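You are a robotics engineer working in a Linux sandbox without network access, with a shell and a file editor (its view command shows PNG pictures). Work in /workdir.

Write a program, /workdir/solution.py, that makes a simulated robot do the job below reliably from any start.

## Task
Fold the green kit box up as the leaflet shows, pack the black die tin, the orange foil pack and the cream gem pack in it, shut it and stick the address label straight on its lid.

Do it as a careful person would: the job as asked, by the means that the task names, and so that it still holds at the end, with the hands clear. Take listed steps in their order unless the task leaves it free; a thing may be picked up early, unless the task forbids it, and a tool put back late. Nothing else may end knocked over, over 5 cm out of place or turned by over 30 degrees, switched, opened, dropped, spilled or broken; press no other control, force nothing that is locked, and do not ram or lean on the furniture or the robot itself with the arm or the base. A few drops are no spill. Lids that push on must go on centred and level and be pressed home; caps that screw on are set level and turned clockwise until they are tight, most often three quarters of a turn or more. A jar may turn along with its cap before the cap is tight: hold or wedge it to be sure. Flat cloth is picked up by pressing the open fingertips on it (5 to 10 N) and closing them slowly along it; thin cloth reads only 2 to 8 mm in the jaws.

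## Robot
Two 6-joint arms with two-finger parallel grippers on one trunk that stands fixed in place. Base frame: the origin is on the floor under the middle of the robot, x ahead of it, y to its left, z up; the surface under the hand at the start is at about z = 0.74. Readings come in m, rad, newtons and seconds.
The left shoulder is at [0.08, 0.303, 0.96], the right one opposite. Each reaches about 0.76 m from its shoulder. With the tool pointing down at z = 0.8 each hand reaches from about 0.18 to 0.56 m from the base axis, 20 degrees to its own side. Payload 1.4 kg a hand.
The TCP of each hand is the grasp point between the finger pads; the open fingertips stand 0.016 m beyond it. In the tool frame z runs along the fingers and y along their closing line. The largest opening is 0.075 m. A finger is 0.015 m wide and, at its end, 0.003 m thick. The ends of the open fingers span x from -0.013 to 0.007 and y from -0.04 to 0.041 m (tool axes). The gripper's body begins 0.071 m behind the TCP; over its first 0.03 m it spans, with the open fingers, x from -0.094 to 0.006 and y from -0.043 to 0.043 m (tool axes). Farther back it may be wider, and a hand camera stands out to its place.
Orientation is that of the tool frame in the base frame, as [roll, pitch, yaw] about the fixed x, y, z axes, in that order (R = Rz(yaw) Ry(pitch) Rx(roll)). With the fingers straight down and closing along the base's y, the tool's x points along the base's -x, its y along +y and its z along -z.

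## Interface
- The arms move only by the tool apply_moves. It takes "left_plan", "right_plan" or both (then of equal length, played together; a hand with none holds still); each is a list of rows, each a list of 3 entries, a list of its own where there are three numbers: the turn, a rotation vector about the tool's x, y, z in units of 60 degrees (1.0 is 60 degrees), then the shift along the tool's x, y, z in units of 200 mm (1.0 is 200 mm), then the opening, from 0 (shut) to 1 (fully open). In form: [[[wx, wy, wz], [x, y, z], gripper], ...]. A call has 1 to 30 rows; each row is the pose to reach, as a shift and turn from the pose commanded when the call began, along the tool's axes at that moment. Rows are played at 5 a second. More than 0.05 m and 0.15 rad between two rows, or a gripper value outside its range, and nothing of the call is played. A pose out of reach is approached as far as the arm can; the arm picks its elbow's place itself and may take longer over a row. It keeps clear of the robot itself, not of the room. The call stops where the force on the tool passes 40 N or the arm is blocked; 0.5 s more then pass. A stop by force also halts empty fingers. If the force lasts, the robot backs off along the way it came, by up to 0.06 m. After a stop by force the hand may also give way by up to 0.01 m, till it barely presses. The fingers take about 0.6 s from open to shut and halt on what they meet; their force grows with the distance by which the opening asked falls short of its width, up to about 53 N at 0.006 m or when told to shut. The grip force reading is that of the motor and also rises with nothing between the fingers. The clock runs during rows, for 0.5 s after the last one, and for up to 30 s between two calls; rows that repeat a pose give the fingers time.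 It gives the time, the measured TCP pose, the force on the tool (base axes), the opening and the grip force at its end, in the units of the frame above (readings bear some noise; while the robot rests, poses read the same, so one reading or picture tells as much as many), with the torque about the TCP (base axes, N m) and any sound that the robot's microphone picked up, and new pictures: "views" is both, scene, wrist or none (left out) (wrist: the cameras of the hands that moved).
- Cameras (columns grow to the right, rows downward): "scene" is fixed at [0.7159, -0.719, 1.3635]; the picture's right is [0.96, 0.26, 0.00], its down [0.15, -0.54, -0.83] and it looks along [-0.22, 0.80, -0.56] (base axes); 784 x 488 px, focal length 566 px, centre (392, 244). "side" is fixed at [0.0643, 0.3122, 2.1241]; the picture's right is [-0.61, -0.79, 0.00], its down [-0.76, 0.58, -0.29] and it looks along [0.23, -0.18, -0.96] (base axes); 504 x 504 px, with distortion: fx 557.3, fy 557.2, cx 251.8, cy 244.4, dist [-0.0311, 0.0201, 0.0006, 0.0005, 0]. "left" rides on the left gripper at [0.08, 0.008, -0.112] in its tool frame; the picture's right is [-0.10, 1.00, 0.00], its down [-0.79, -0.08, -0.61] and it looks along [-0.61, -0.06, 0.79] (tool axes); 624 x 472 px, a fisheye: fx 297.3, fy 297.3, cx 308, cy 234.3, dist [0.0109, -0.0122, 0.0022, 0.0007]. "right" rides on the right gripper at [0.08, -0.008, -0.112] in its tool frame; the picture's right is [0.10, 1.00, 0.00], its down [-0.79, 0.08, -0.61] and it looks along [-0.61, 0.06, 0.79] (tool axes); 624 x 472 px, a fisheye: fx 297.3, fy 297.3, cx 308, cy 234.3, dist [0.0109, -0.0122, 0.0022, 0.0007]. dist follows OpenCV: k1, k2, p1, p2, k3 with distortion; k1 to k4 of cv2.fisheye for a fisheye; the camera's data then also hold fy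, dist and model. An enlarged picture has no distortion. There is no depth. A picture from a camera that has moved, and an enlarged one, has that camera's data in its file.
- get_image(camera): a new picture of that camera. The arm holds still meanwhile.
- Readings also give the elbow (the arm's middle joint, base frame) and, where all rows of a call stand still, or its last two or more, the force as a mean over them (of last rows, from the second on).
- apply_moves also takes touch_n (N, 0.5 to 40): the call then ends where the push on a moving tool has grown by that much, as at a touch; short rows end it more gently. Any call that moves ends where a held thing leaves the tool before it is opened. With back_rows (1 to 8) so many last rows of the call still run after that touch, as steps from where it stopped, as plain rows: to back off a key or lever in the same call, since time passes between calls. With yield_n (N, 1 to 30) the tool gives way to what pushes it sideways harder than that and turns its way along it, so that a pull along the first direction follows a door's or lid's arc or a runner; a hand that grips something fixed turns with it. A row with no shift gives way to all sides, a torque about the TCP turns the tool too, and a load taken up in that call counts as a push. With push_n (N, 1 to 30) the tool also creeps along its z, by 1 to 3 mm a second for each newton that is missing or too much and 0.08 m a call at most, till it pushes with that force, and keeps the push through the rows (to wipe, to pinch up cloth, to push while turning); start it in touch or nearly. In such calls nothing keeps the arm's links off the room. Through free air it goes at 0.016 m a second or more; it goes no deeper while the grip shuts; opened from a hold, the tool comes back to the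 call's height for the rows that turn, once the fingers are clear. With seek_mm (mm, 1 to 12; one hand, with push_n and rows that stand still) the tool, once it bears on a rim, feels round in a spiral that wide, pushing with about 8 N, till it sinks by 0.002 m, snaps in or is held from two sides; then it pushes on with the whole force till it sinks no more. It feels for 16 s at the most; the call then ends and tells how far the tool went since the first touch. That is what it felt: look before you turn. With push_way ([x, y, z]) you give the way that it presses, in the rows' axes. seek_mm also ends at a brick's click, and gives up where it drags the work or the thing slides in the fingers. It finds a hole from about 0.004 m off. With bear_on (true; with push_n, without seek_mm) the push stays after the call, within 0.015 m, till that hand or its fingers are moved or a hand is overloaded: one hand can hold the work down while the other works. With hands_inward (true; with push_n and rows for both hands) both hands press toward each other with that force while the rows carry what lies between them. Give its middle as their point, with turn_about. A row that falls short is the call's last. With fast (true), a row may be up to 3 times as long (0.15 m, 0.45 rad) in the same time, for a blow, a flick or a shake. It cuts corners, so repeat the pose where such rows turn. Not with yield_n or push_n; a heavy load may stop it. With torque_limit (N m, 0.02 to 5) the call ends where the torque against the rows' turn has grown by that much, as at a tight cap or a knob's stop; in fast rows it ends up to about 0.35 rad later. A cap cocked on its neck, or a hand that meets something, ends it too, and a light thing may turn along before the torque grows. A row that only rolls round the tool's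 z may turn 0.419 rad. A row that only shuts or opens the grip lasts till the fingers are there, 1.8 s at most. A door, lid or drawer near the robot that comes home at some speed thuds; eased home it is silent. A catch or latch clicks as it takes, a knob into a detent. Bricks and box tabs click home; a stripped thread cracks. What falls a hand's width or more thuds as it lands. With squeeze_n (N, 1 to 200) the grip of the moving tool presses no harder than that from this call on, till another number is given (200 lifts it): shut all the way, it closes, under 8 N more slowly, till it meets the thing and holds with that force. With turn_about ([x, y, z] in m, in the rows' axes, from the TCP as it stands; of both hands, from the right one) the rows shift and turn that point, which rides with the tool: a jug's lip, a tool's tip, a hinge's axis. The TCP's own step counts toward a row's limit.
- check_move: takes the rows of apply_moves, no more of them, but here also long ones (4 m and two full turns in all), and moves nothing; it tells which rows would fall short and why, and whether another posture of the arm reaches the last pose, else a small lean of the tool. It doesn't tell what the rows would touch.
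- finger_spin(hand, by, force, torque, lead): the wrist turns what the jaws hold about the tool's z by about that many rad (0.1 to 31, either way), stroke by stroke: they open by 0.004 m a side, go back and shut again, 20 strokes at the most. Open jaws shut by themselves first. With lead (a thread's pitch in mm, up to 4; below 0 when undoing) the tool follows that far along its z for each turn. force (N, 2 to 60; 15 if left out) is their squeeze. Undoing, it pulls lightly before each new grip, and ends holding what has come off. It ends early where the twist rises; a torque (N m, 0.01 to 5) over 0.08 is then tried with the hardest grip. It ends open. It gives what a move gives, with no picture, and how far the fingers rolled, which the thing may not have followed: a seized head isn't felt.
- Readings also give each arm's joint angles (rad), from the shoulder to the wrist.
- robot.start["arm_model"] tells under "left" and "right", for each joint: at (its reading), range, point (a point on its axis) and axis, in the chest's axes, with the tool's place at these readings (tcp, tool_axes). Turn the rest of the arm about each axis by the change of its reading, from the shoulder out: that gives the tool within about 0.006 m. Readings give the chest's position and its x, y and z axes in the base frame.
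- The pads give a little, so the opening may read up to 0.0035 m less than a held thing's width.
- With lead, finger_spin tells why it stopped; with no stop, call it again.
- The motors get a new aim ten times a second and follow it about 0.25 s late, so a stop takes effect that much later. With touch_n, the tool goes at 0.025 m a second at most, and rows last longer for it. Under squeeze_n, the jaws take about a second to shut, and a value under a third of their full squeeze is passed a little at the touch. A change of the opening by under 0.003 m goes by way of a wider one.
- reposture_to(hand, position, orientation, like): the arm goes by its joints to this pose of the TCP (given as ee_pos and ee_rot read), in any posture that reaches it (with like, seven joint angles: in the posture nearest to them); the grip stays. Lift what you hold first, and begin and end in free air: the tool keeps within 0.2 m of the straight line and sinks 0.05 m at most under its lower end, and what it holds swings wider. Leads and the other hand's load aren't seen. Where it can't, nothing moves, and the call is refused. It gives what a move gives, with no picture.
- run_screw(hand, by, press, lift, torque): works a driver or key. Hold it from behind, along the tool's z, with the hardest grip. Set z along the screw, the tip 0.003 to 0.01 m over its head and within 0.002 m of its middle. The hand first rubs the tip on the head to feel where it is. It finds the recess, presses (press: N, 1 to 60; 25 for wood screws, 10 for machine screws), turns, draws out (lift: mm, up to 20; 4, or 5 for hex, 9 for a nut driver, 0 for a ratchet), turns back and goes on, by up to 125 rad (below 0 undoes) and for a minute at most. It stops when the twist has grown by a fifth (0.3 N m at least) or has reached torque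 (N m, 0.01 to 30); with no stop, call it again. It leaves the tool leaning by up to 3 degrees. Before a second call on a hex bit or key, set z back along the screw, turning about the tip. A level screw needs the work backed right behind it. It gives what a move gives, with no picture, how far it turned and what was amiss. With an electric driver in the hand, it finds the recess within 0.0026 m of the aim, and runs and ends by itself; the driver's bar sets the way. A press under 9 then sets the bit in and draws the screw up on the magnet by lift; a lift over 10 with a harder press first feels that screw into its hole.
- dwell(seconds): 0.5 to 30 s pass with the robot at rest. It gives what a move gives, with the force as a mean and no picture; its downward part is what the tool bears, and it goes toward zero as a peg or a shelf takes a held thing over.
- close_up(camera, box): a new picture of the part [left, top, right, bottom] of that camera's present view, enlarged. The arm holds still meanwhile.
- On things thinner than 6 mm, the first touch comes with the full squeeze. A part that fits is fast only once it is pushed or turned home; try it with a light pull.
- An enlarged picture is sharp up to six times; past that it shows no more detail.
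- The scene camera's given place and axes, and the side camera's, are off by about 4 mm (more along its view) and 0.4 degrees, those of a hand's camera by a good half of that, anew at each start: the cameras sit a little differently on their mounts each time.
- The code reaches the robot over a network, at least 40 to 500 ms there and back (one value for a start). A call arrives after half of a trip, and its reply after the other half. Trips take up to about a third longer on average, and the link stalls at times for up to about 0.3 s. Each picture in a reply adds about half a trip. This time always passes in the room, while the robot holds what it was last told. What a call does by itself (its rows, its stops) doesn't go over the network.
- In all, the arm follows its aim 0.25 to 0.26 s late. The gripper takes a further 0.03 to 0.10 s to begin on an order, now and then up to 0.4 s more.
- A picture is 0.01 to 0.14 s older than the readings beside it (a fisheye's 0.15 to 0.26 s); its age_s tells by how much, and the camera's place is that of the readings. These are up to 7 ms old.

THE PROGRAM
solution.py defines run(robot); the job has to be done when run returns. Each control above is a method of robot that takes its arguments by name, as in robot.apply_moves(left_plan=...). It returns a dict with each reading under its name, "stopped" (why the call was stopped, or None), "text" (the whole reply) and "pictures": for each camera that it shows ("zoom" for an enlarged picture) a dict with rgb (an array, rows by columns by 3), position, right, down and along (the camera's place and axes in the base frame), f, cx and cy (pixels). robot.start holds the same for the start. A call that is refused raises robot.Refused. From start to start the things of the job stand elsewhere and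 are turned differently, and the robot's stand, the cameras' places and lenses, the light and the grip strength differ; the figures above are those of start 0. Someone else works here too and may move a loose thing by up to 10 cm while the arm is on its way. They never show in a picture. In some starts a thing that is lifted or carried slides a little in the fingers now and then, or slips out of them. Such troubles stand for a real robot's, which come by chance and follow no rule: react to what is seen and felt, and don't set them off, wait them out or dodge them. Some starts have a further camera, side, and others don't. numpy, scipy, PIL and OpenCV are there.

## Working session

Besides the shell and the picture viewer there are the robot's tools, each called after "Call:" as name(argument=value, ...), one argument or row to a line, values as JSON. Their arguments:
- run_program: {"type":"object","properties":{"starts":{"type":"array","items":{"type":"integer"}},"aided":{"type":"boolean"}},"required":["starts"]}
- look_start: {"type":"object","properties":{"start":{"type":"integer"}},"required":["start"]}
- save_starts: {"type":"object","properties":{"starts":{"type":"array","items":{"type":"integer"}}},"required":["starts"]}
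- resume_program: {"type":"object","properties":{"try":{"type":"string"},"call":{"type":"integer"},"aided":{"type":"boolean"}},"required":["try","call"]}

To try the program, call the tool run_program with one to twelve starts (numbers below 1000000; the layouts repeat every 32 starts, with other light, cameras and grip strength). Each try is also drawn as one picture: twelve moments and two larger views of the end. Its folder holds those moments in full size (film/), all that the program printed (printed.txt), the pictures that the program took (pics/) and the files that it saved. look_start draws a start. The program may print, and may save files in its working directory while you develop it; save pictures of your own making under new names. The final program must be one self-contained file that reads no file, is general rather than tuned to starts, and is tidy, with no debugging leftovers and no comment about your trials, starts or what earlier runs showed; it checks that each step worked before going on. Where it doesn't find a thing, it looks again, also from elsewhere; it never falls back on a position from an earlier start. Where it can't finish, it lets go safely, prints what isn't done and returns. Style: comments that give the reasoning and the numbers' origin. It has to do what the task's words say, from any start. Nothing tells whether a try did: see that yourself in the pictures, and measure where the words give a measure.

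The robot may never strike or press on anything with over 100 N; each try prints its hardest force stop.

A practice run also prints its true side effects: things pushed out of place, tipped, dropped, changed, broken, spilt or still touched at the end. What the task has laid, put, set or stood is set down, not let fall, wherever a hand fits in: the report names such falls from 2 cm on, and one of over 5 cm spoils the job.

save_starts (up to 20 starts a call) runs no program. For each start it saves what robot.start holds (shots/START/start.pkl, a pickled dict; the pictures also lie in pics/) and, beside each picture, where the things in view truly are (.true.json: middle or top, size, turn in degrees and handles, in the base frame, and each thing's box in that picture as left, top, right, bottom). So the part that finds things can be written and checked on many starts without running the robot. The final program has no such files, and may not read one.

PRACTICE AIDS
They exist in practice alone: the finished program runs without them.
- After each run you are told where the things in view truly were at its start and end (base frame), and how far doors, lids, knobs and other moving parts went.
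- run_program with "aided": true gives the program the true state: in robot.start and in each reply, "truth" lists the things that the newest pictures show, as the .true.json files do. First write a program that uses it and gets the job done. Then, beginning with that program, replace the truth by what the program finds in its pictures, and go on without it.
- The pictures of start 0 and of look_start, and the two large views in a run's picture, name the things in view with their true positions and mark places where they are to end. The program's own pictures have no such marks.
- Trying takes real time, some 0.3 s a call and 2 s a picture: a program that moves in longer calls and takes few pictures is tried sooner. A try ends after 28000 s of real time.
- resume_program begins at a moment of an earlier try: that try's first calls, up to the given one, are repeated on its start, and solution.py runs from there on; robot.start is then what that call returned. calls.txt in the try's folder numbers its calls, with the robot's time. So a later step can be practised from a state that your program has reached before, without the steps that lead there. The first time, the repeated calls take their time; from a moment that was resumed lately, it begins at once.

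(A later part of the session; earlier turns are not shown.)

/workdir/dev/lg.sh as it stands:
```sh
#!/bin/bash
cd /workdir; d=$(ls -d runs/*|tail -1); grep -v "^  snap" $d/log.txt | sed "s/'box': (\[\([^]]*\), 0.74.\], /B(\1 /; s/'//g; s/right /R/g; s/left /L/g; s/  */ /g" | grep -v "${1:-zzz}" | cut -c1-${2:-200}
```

View /tmp/a.png

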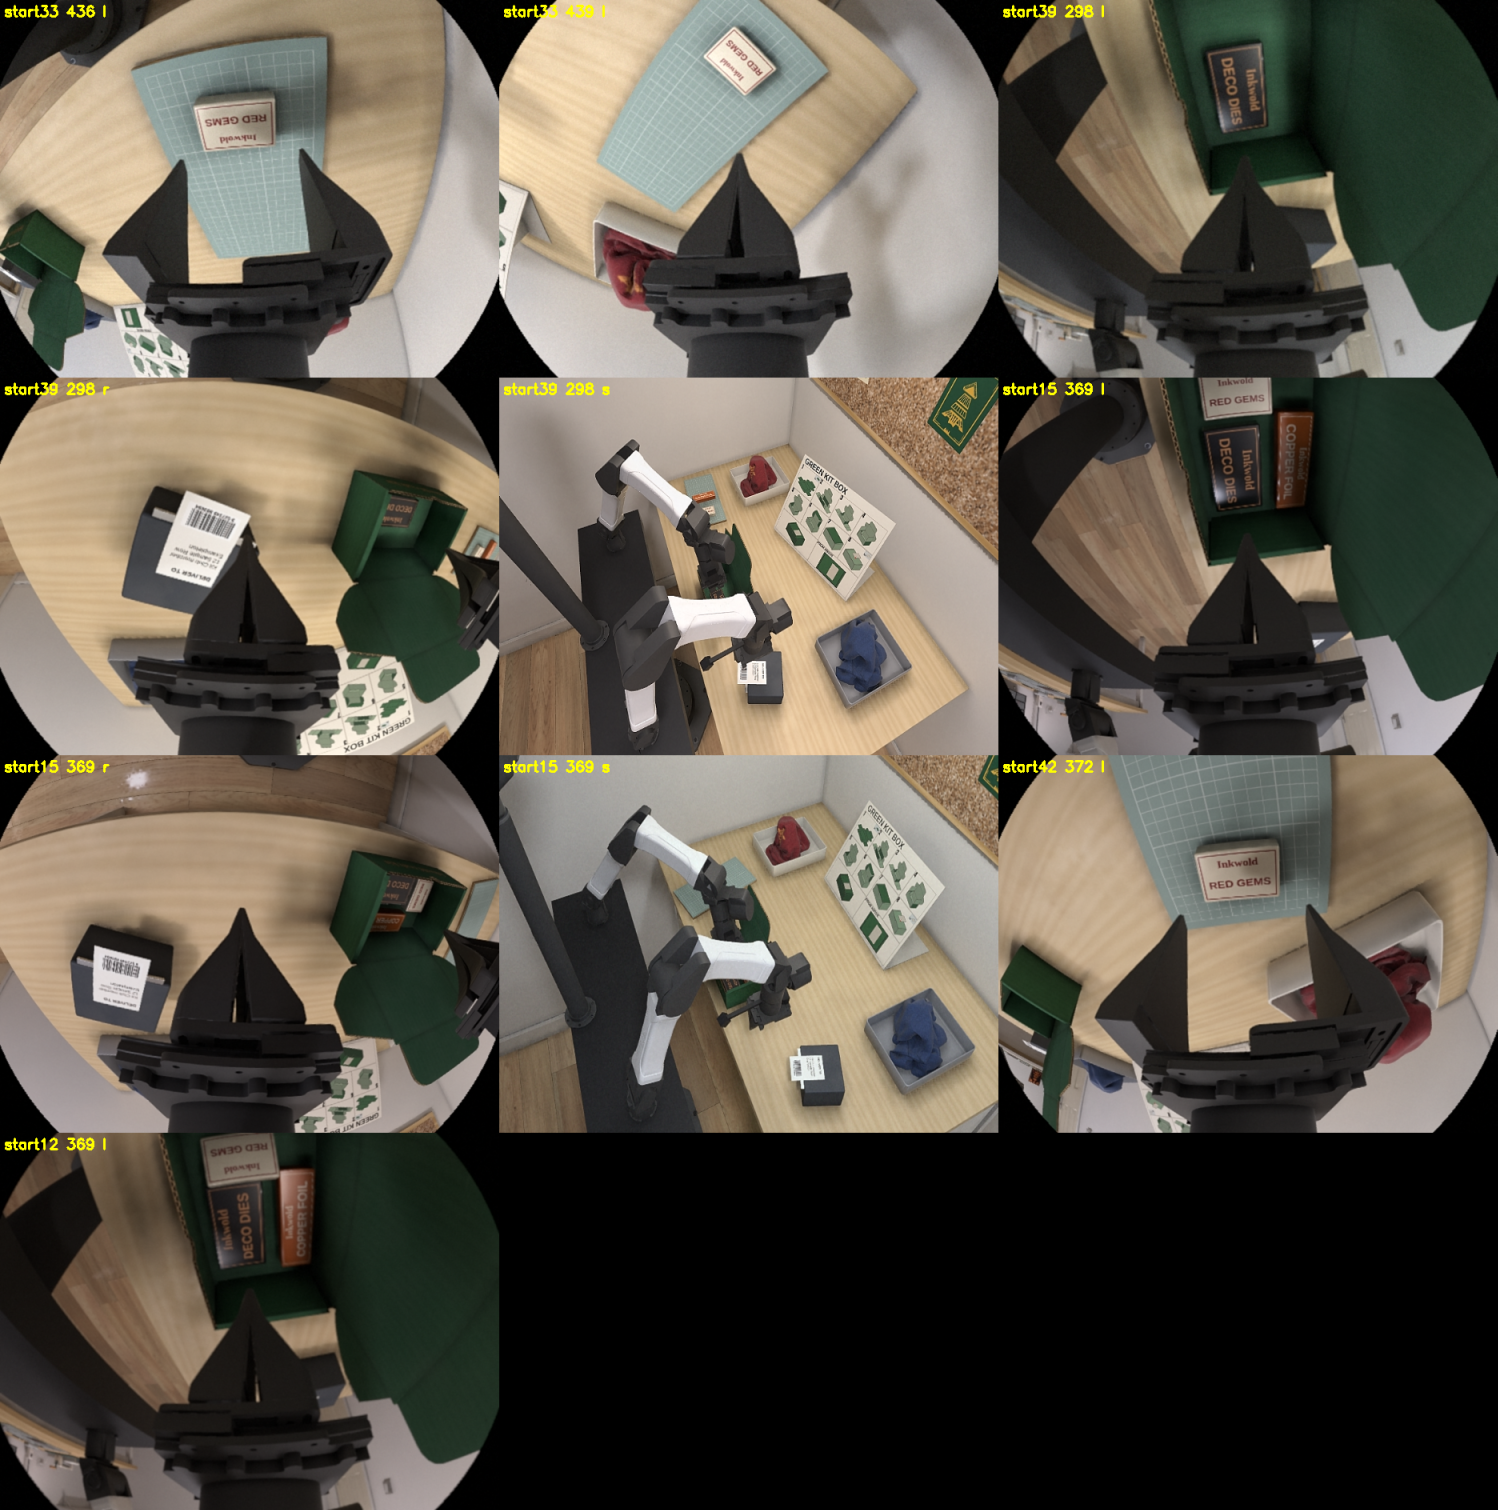

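```bash
cd /workdir; wc src/*; cat mk.sh sm.sh lg.sh; ls runs | tail -30
```

```text
   109    406   2856 src/1_geo.py
   325   2130  16619 src/2_arm.py
   396   2744  21750 src/3_see.py
   368   2569  19500 src/4_job.py
   364   2453  19395 src/5_fold.py
   191   1277  10192 src/6_pack.py
   124    827   6818 src/7_shut.py
   151    917   7503 src/8_label.py
    36    130   1407 src/9_run.py
  2064  13453 106040 total
#!/bin/bash
cd /workdir; cat src/[0-9]*.py > prog.py; mkdir -p bak; cp prog.py bak/$(date +%H%M%S).py; python -c "import prog"
#!/bin/bash
# sm.sh N : one-screen summary of the newest N runs
for d in $(ls -d runs/* | tail -${1:-1}); do echo "## $d $(grep -c ' look ' $d/log.txt) looks, $(grep -c '^drag' $d/log.txt) drags; $(grep '^==' $d/log.txt | awk '{printf "%s:%s ",substr($2,1,8),$4}')"; grep -h 'STOP\|FAILED\|REFUSED\|^target\|^cal' $d/log.txt | cut -c1-${W:-230}; done
#!/bin/bash
# lg.sh [from-step] : log of the newest run, short
d=${D:-$(ls -d runs/* | tail -1)}; if [ -n "$1" ]; then sed -n "/== $1/,\$p" $d/log.txt; else cat $d/log.txt; fi | grep -v "${V:- pinch \| release }" | cut -c1-${W:-200}
091_start4
092_start4
093_start4
094_start4
095_start4
096_start4
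097_start1
097_start10
097_start13
097_start15
097_start16
097_start2
097_start35
097_start5
097_start6
097_start7
097_start8
097_start9
098_start11
098_start12
098_start14
098_start15
098_start16
098_start17
098_start19
098_start33
098_start39
098_start41
098_start42
098_start5
```

```bash
cd /workdir; cat src/1_geo.py src/2_arm.py
```

```text
"""Fold the green kit box, pack its three goods, shut it and label its lid.

Lengths are in mm, angles in degrees and forces in N. The world is the robot's base frame
with z counted from the table top. The box's own frame has its origin in the middle of its
floor, x along its length and y toward its lid; the box is worked with its lid away from the
robot, so that its x points to the robot's right.

The arms are soft and their readings are some degrees off, so the program first measures both
arms against the flat blank. From then on a model of the box, a tree of panels and creases, is
fitted to the pictures after every step: it says where the box has drifted and whether the
step took.
"""
import re
from contextlib import suppress

import cv2
import numpy as np

TABLE = 740.0  # height of the table top in the base frame
X, Y, Z = np.eye(3)


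class Unfinished(Exception):
    """A step cannot be done; the text says which."""


class Blocked(Unfinished):
    """A move was stopped by force, or a pose is out of reach."""


class Dropped(Unfinished):
    """What a hand carried has left its fingers."""


# ---------------------------------------------------------------------------- geometry

def sin(angle):
    return np.sin(np.radians(angle))


def cos(angle):
    return np.cos(np.radians(angle))


def atan(y, x):
    return np.degrees(np.arctan2(y, x))


def wrap(angle):
    return (angle + 180) % 360 - 180


def norm(v):
    return np.linalg.norm(v, axis=-1)


def unit(v):
    v = np.asarray(v, float)
    return v / np.maximum(norm(v), 1e-9)[..., None]


def rotation(vector):
    return cv2.Rodrigues(np.radians(np.asarray(vector, float)))[0]


def rotation_vector(matrix):
    return np.degrees(cv2.Rodrigues(np.ascontiguousarray(matrix[:3, :3]))[0].ravel())


def pose(matrix=np.eye(3), place=(0, 0, 0)):
    result = np.eye(4)
    result[:3, :3], result[:3, 3] = matrix, place
    return result


def flat_pose(x, y, yaw, z=0):
    return pose(rotation(Z * yaw), (x, y, z))


def yaw_of(frame):
    return atan(frame[1, 0], frame[0, 0])


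def inverse(frame):
    return pose(frame[:3, :3].T, -frame[:3, :3].T @ frame[:3, 3])


def carry(frame, points):
    return np.asarray(points, float) @ frame[:3, :3].T + frame[:3, 3]


def twist(step, about=np.zeros(3)):
    """The motion that turns by step[:3] about a point and shifts by step[3:]."""
    turn = rotation(step[:3])
    return pose(turn, about - turn @ about + step[3:])


def difference(a, b):
    """The turn and the shift from pose a to pose b, in the axes of a."""
    step = inverse(a) @ b
    return np.r_[rotation_vector(step), step[:3, 3]]


def grid(xs, ys, z=0):
    """Points of a level plane, as a picture with x down its rows and y along them."""
    x, y = np.meshgrid(xs, ys, indexing='ij')
    return np.stack([x, y, np.full(x.shape, z)], -1).astype(float)


# ---------------------------------------------------------------------------- the arms

# The links as robot.start["arm_model"] gives them, with the upper arm upright, the forearm
# level and the fingers down: the step from each joint to the next, and the next one's axis.
LINKS = [((0, 0, 0), Z), ((20, 0, 220), Y), ((0, 0, 264), Y),
         ((245, 0, 60), Y), ((0, 0, -74), X), ((0, 0, 0), Z)]
WRIST = np.array([-44, 0, -166.3])  # where the last two axes meet, in the tool frame
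FLANGE = inverse(pose(np.diag([-1., 1, -1]), WRIST))
# The joints' ranges from that posture, less 2 degrees so that no row ends at a stop.
LOWEST = np.array([-140, -86, -86, -176, -86, -116])
HIGHEST = np.array([140, 116, 83, -4, 86, 116])
# N mm a degree, measured by pressing on the table. The wrist is the soft part: a fingertip
# gives way sideways by 3.5 mm a newton.
STIFFNESS = np.radians([370, 370, 370, 19, 16, 12]) * 1000
TIP = (0, 0, 16)  # the end of the shut fingers, in the tool frame
PALM = (6, 0, -64)  # the edge of the rack between the fingers' roots
JAWS = 75  # the largest opening

# Balls that cover a hand, as x, y, z and radius in the tool frame. They tell what the robot
# hides in a picture. A finger's y counts from its pad.
FINGER_BALLS = np.array([(0, 1, 10, 9), (-7, 3, -3, 15), (-14, 6, -19, 22),
                         (-9, 15, -46, 25), (-42, 12, -44, 22), (-72, 12, -58, 22)], float)
BODY_BALLS = np.array([(-16, 26, -80, 27), (-16, -26, -80, 27), (-70, 26, -80, 30),
                       (-70, -26, -80, 30), (-44, 0, -120, 42), (-44, 0, -170, 48),
                       (20, 0, -128, 17), (52, 0, -128, 17), (94, 0, -126, 32)], float)

# What separates an arm's readings from the truth, and how large each part may be expected to
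# be: the joints' zeros, their sag per N m, their play, the turn and shift of the arm's foot
# and those of its camera's mount (the last from the task's "good half" of 0.4 deg and 4 mm).
ZEROS, SAG, PLAY, FOOT, MOUNT = (slice(i, i + 6) for i in range(0, 30, 6))
ERROR_SIZES = np.repeat([2, 2, 0.3, 0.3, 0.3, 0.3, 0.4, 4, 0.2, 2], 3)


def camera_pose(picture):
    axes = np.array([picture[axis] for axis in ('right', 'down', 'along')]).T
    return pose(rotation(rotation_vector(axes)), np.array(picture['position']) * 1000 - Z * TABLE)


class Goal:
    """A true tool pose with an opening, and the force that a point of the tool is to exert."""

    def __init__(self, tool, width=None, force=(0, 0, 0), point=TIP):
        self.tool, self.width = tool, width
        self.force, self.point = np.array(force, float), np.array(point, float)

    def but(self, **changes):
        return Goal(**{**vars(self), **changes})

    def shifted(self, shift):
        return self.but(tool=pose(place=shift) @ self.tool)

    def backed(self, distance):
        return self.shifted(-self.tool[:3, 2] * distance)

    def toward(self, other, part):
        step = difference(self.tool, other.tool) * part
        share = part if self.force.any() and other.force.any() else float(other.force.any())
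        return Goal(self.tool @ twist(step), self.width + (other.width - self.width) * part,
                    self.force + (other.force - self.force) * part,
                    self.point + (other.point - self.point) * share)


class Arm:
    """One arm: its kinematics, its errors, its last readings and what it was last told."""

    def __init__(self, name, reply):
        self.name = name
        self.side = 1 if name == 'right' else -1  # its side along the box's x
        self.foot = np.array([60, -300 * self.side, 0.])
        self.errors = np.zeros(len(ERROR_SIZES))
        self.read(reply)
        self.mount = inverse(self.reading) @ camera_pose(reply['pictures'][name])
        self.settle()

    def read(self, reply):
        roll, pitch, yaw = np.degrees(reply[self.name + '_ee_rot'])
        self.reading = pose(rotation(Z * yaw) @ rotation(Y * pitch) @ rotation(X * roll),
                            np.array(reply[self.name + '_ee_pos']) * 1000 - Z * TABLE)
        self.width = reply[self.name + '_width'] * 1000
        self.force = np.array(reply[self.name + '_wrist_force'])

    def settle(self):
        """At the start and after a stop the robot's command is about where the tool stands."""
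        width = self.goal.width if hasattr(self, 'goal') else min(self.width, JAWS)
        self.command, self.goal, self.synced = self.reading, Goal(self.tool, width), False

    @property
    def tool(self):
        return self.truth(self.reading)

    def chain(self, joints):
        """The tool's pose, and each joint's place and axis."""
        turn, place, places, axes = np.eye(3), self.foot, [], []
        for (step, axis), angle in zip(LINKS, joints):
            place = place + turn @ step
            places.append(place)
            axes.append(turn @ axis)
            turn = turn @ rotation(axis * angle)
        return pose(turn, place) @ FLANGE, np.array(places), np.array(axes)

    def joints(self, tool):
        """The joint angles for a tool pose, and by how much it is out of reach (0 if not)."""
        wrist = carry(tool, WRIST) - self.foot
        swing = atan(wrist[1], wrist[0])
        fingers = rotation(-Z * swing) @ tool[:3, 2]
        pitch, yaw = atan(-fingers[0], -fingers[2]), np.degrees(np.arcsin(fingers[1].clip(-1, 1)))
        (out, _, up), (_, _, upper), (ahead, _, crank), (_, _, drop) = (s for s, _ in LINKS[1:5])
        x = np.hypot(*wrist[:2]) - out - drop * sin(pitch)
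        z = wrist[2] - up - drop * cos(pitch)
        fore = np.hypot(ahead, crank)
        span = (x * x + z * z - upper ** 2 - fore ** 2) / (2 * upper * fore)
        bend = np.degrees(np.arccos(np.clip(span, -1, 1)))
        shoulder = atan(x, z) - atan(fore * sin(bend), upper + fore * cos(bend))
        elbow = bend - atan(ahead, crank)
        hand = rotation(Z * swing) @ rotation(Y * pitch) @ rotation(X * yaw)
        roll = yaw_of(hand.T @ tool[:3, :3] @ FLANGE[:3, :3].T)
        joints = np.array([swing, shoulder, elbow, pitch - shoulder - elbow, yaw, roll])
        excess = np.maximum(0, np.maximum(LOWEST - joints, joints - HIGHEST)).sum()
        # Near full stretch the tool ends centimetres off its command, and with the fourth joint
        # near its stop that begins sooner.
        return joints, excess + 100 * max(0, span - 0.92) + max(0, min(joints[3] + 11, -elbow - 36))

    def posture(self, reading):
        """The joint angles at a reading, and the torques of the arm's own weight in N m."""
        joints = self.joints(reading)[0]
        tool, places, axes = self.chain(joints)
        # Rough masses of a light arm, each with the last joint that carries it. The fitted
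        # sag takes up their scale.
        masses = [((places[1] + places[2]) / 2, 0.6, 1), (places[2], 0.6, 1),
                  ((places[2] + places[3]) / 2, 0.5, 2), (places[3], 0.45, 2),
                  (places[4], 0.8, 3), (carry(tool, (-30, 0, -90)), 0.6, 5)]
        torques = np.zeros(6)
        for place, mass, last in masses:
            lever = place - places
            turning = axes[:, 1] * lever[:, 0] - axes[:, 0] * lever[:, 1]
            torques[:last + 1] += 0.00981 * mass * turning[:last + 1]
        return joints, torques

    def bent(self, posture, errors):
        """The true tool pose in a posture."""
        joints, torques = posture
        joints = (joints + errors[ZEROS] + errors[SAG] * torques
                  + errors[PLAY] * np.tanh(torques / 0.1))
        return twist(errors[FOOT], self.foot + Z * 180) @ self.chain(joints)[0]

    def truth(self, reading):
        return self.bent(self.posture(reading), self.errors)

    def reading_for(self, tool):
        """What the arm reads when its tool truly has this pose."""
        reading = tool
        for _ in range(3):
            posture = self.posture(reading)
            reading = tool @ inverse(self.bent(posture, self.errors)) @ self.chain(posture[0])[0]
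        return reading

    def reaches(self, *goals, spare=0):
        """Whether these goals are in reach, with so many degrees to spare in each joint."""
        postures = (self.joints(self.reading_for(goal.tool)) for goal in goals)
        return all(excess == 0 and np.minimum(joints - LOWEST, HIGHEST - joints).min() >= spare
                   for joints, excess in postures)

    def between(self, start, end, part):
        """A goal on the way. The last joint cannot turn right round, so wide turns go by the joints."""
        goal = start.toward(end, part)
        first, last = self.joints(start.tool)[0], self.joints(end.tool)[0]
        if abs(first[5] - last[5]) > 120 and part < 1:
            goal.tool[:3, :3] = self.chain(first + (last - first) * part)[0][:3, :3]
        return goal

    def command_for(self, goal):
        """The pose to command for a goal: corrected, within reach, and set off by its force."""
        reading = self.reading_for(goal.tool)
        point = carry(reading, goal.point)
        joints, excess = self.joints(reading)
        # At the edge of its reach the tool leans about its working point, by 25 degrees at most.
        across = rotation(Z * joints[0]) @ Y
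        for _ in range(25):
            if excess == 0:
                break
            leans = [twist(np.r_[way * axis, 0, 0, 0], point) @ reading
                     for axis in (across, Z) for way in (1, -1)]
            reading = min(leans, key=lambda lean: self.joints(lean)[1])
            joints, excess = self.joints(reading)
        if excess:
            raise Blocked(f'the {self.name} arm does not reach {point.round()}')
        # The joints are springs: a force comes from commanding each one past its place.
        _, places, axes = self.chain(joints)
        torques = (axes * np.cross(point - places, goal.force)).sum(1)
        return self.chain(np.clip(joints + torques / STIFFNESS, LOWEST - 1, HIGHEST + 1))[0]

    def balls(self, goal=None):
        """Centres and radii of balls that cover the arm, as it stands or at a goal."""
        tool, width = (goal.tool, goal.width) if goal else (self.tool, self.width)
        finger = FINGER_BALLS + (0, width / 2, 0, 0)
        hand = np.vstack([finger, finger * (1, -1, 1, 1), BODY_BALLS])
        _, places, axes = self.chain(self.joints(self.reading_for(tool))[0])
        links = [places[i] + (places[i + 1] - places[i]) * part
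                 for i in (1, 2) for part in np.linspace(0, 1, 6)]
        links = np.array(links + [places[4] + axes[4] * 66])  # and the wrist's motor
        return (np.vstack([carry(tool, hand[:, :3]), links]),
                np.r_[hand[:, 3], np.full(len(links), 55)])


class Rig:
    """Both arms, moved together through goals in true poses."""

    def __init__(self, robot):
        self.robot = robot
        self.left, self.right = Arm('left', robot.start), Arm('right', robot.start)
        self.arms = (self.left, self.right)
        self.scene_error = np.eye(4)
        self.clicks, self.still = 0, True
        self.carriers = {'left': self.left, 'right': self.right, 'scene': None}
        self.gains = {camera: View(robot.start['pictures'][camera], self, arm, 1).cast()
                      for camera, arm in self.carriers.items()}

    def other(self, arm):
        return self.left if arm is self.right else self.right

    def call(self, control, **arguments):
        reply = getattr(self.robot, control)(**arguments)
        self.still = control == 'dwell'
        for arm in self.arms:
            arm.read(reply)
        heard = re.search(r'heard:(.*)', reply['text'])
        self.clicks += heard[1].count('click') if heard else 0
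        return reply

    def wait(self, seconds):
        self.call('dwell', seconds=seconds)

    def rows(self, paths, step):
        """Cut paths into rows that the robot takes: for each its leg, goals and commands."""
        goals = {arm: arm.goal for arm in paths}
        rows = [(0, goals, {arm: arm.command for arm in paths})]
        for leg in range(max(map(len, paths.values()))):
            ends = {arm: path[min(leg, len(path) - 1)] for arm, path in paths.items()}
            ends = {arm: end if end.width is not None else end.but(width=goals[arm].width)
                    for arm, end in ends.items()}
            gaps = [difference(goals[arm].tool, ends[arm].tool) for arm in paths]
            count = max(max(norm(gap[3:]) / step, norm(gap[:3]) / 7.5) for gap in gaps)
            parts = list(np.linspace(0, 1, max(1, int(np.ceil(count - 1e-6))) + 1)[1:])
            done = 0
            while parts:
                between = {arm: arm.between(goals[arm], ends[arm], parts[0]) for arm in paths}
                commands = {arm: arm.command_for(between[arm]) for arm in paths}
                gaps = [difference(rows[-1][2][arm], commands[arm]) for arm in paths]
                # A row may span 50 mm and 8.6 degrees; a change of force counts toward that.
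                if all(norm(gap[3:]) < 49 and norm(gap[:3]) < 8.5 for gap in gaps):
                    rows.append((leg, between, commands))
                    done = parts.pop(0)
                elif parts[0] - done > 1e-3:
                    parts.insert(0, (done + parts[0]) / 2)
                else:
                    raise Blocked('a path leaves the reach of its arm')
            goals = ends
        return rows[1:]

    def play(self, rows, options):
        """Play rows; if the robot stops, give the reason and the leg that it was on."""
        for first in range(0, len(rows), 30):
            batch, plans = rows[first:first + 30], {}
            for _, goals, commands in batch:
                for arm, command in commands.items():
                    step = difference(arm.command, command)
                    plans.setdefault(arm.name + '_plan', []).append(
                        [(step[:3] / 60).tolist(), (step[3:] / 200).tolist(),
                         float(np.clip(goals[arm].width / JAWS, 0, 1))])
            reply = self.call('apply_moves', **plans, **options)
            # A row at which the robot would meet itself ends the call just as a stop does.
            short = re.search(r'\w+ hand out of reach.*', reply['text'])
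            stop = reply['stopped'] or short and short[0]
            row = re.search(r'row (\d+)', stop or '')
            leg, goals, commands = batch[min(int(row[1]), len(batch)) - 1 if row else -1]
            for arm in commands:
                arm.goal, arm.command = goals[arm], commands[arm]
            if stop:
                for arm in self.arms:
                    arm.settle()
                return stop, leg
        return None, None

    def go(self, paths, step=40, rest=0, carrying=False, **options):
        """Move arms along their lists of goals, by step mm a row, then rest for some rows."""
        holding = {arm: [arm.goal] for arm in self.arms if arm not in paths}
        for _ in range(4):
            rows = self.rows(paths, step)
            stop, leg = self.play(rows + rows[-1:] * rest, options)
            if stop is None:
                return
            if 'left the tool' not in stop:
                break
            if carrying:
                raise Dropped(stop)
            # Card that slides out of the jaws also ends a call. Go on from there, and renew
            # the push of the other hand, which any stop takes away.
            paths = {**{arm: path[min(leg, len(path) - 1):] for arm, path in paths.items()},
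                     **holding}
        raise Blocked(stop)

    def sync(self, arm):
        """In free air, command a pose outright, since rows only count from the last command."""
        if arm.synced:
            return
        matrix, place = arm.command[:3, :3], (arm.command[:3, 3] + Z * TABLE) / 1000
        angles = [atan(matrix[2, 1], matrix[2, 2]), -np.degrees(np.arcsin(matrix[2, 0])),
                  yaw_of(matrix)]
        try:
            reply = self.call('reposture_to', hand=arm.name, position=place.tolist(),
                              orientation=np.radians(angles).tolist())
        except self.robot.Refused:
            return
        arm.synced = not reply['stopped']

    def view(self, camera):
        if not self.still:  # a picture is older than its readings, so let the arms come to rest
            self.wait(0.5)
        picture = self.robot.get_image(camera=camera)['pictures'][camera]
        arm = self.carriers[camera]
        if arm:  # a picture comes without readings, but its camera's place is one
            arm.reading = camera_pose(picture) @ inverse(arm.mount)
        return View(picture, self, arm, self.gains[camera])
```

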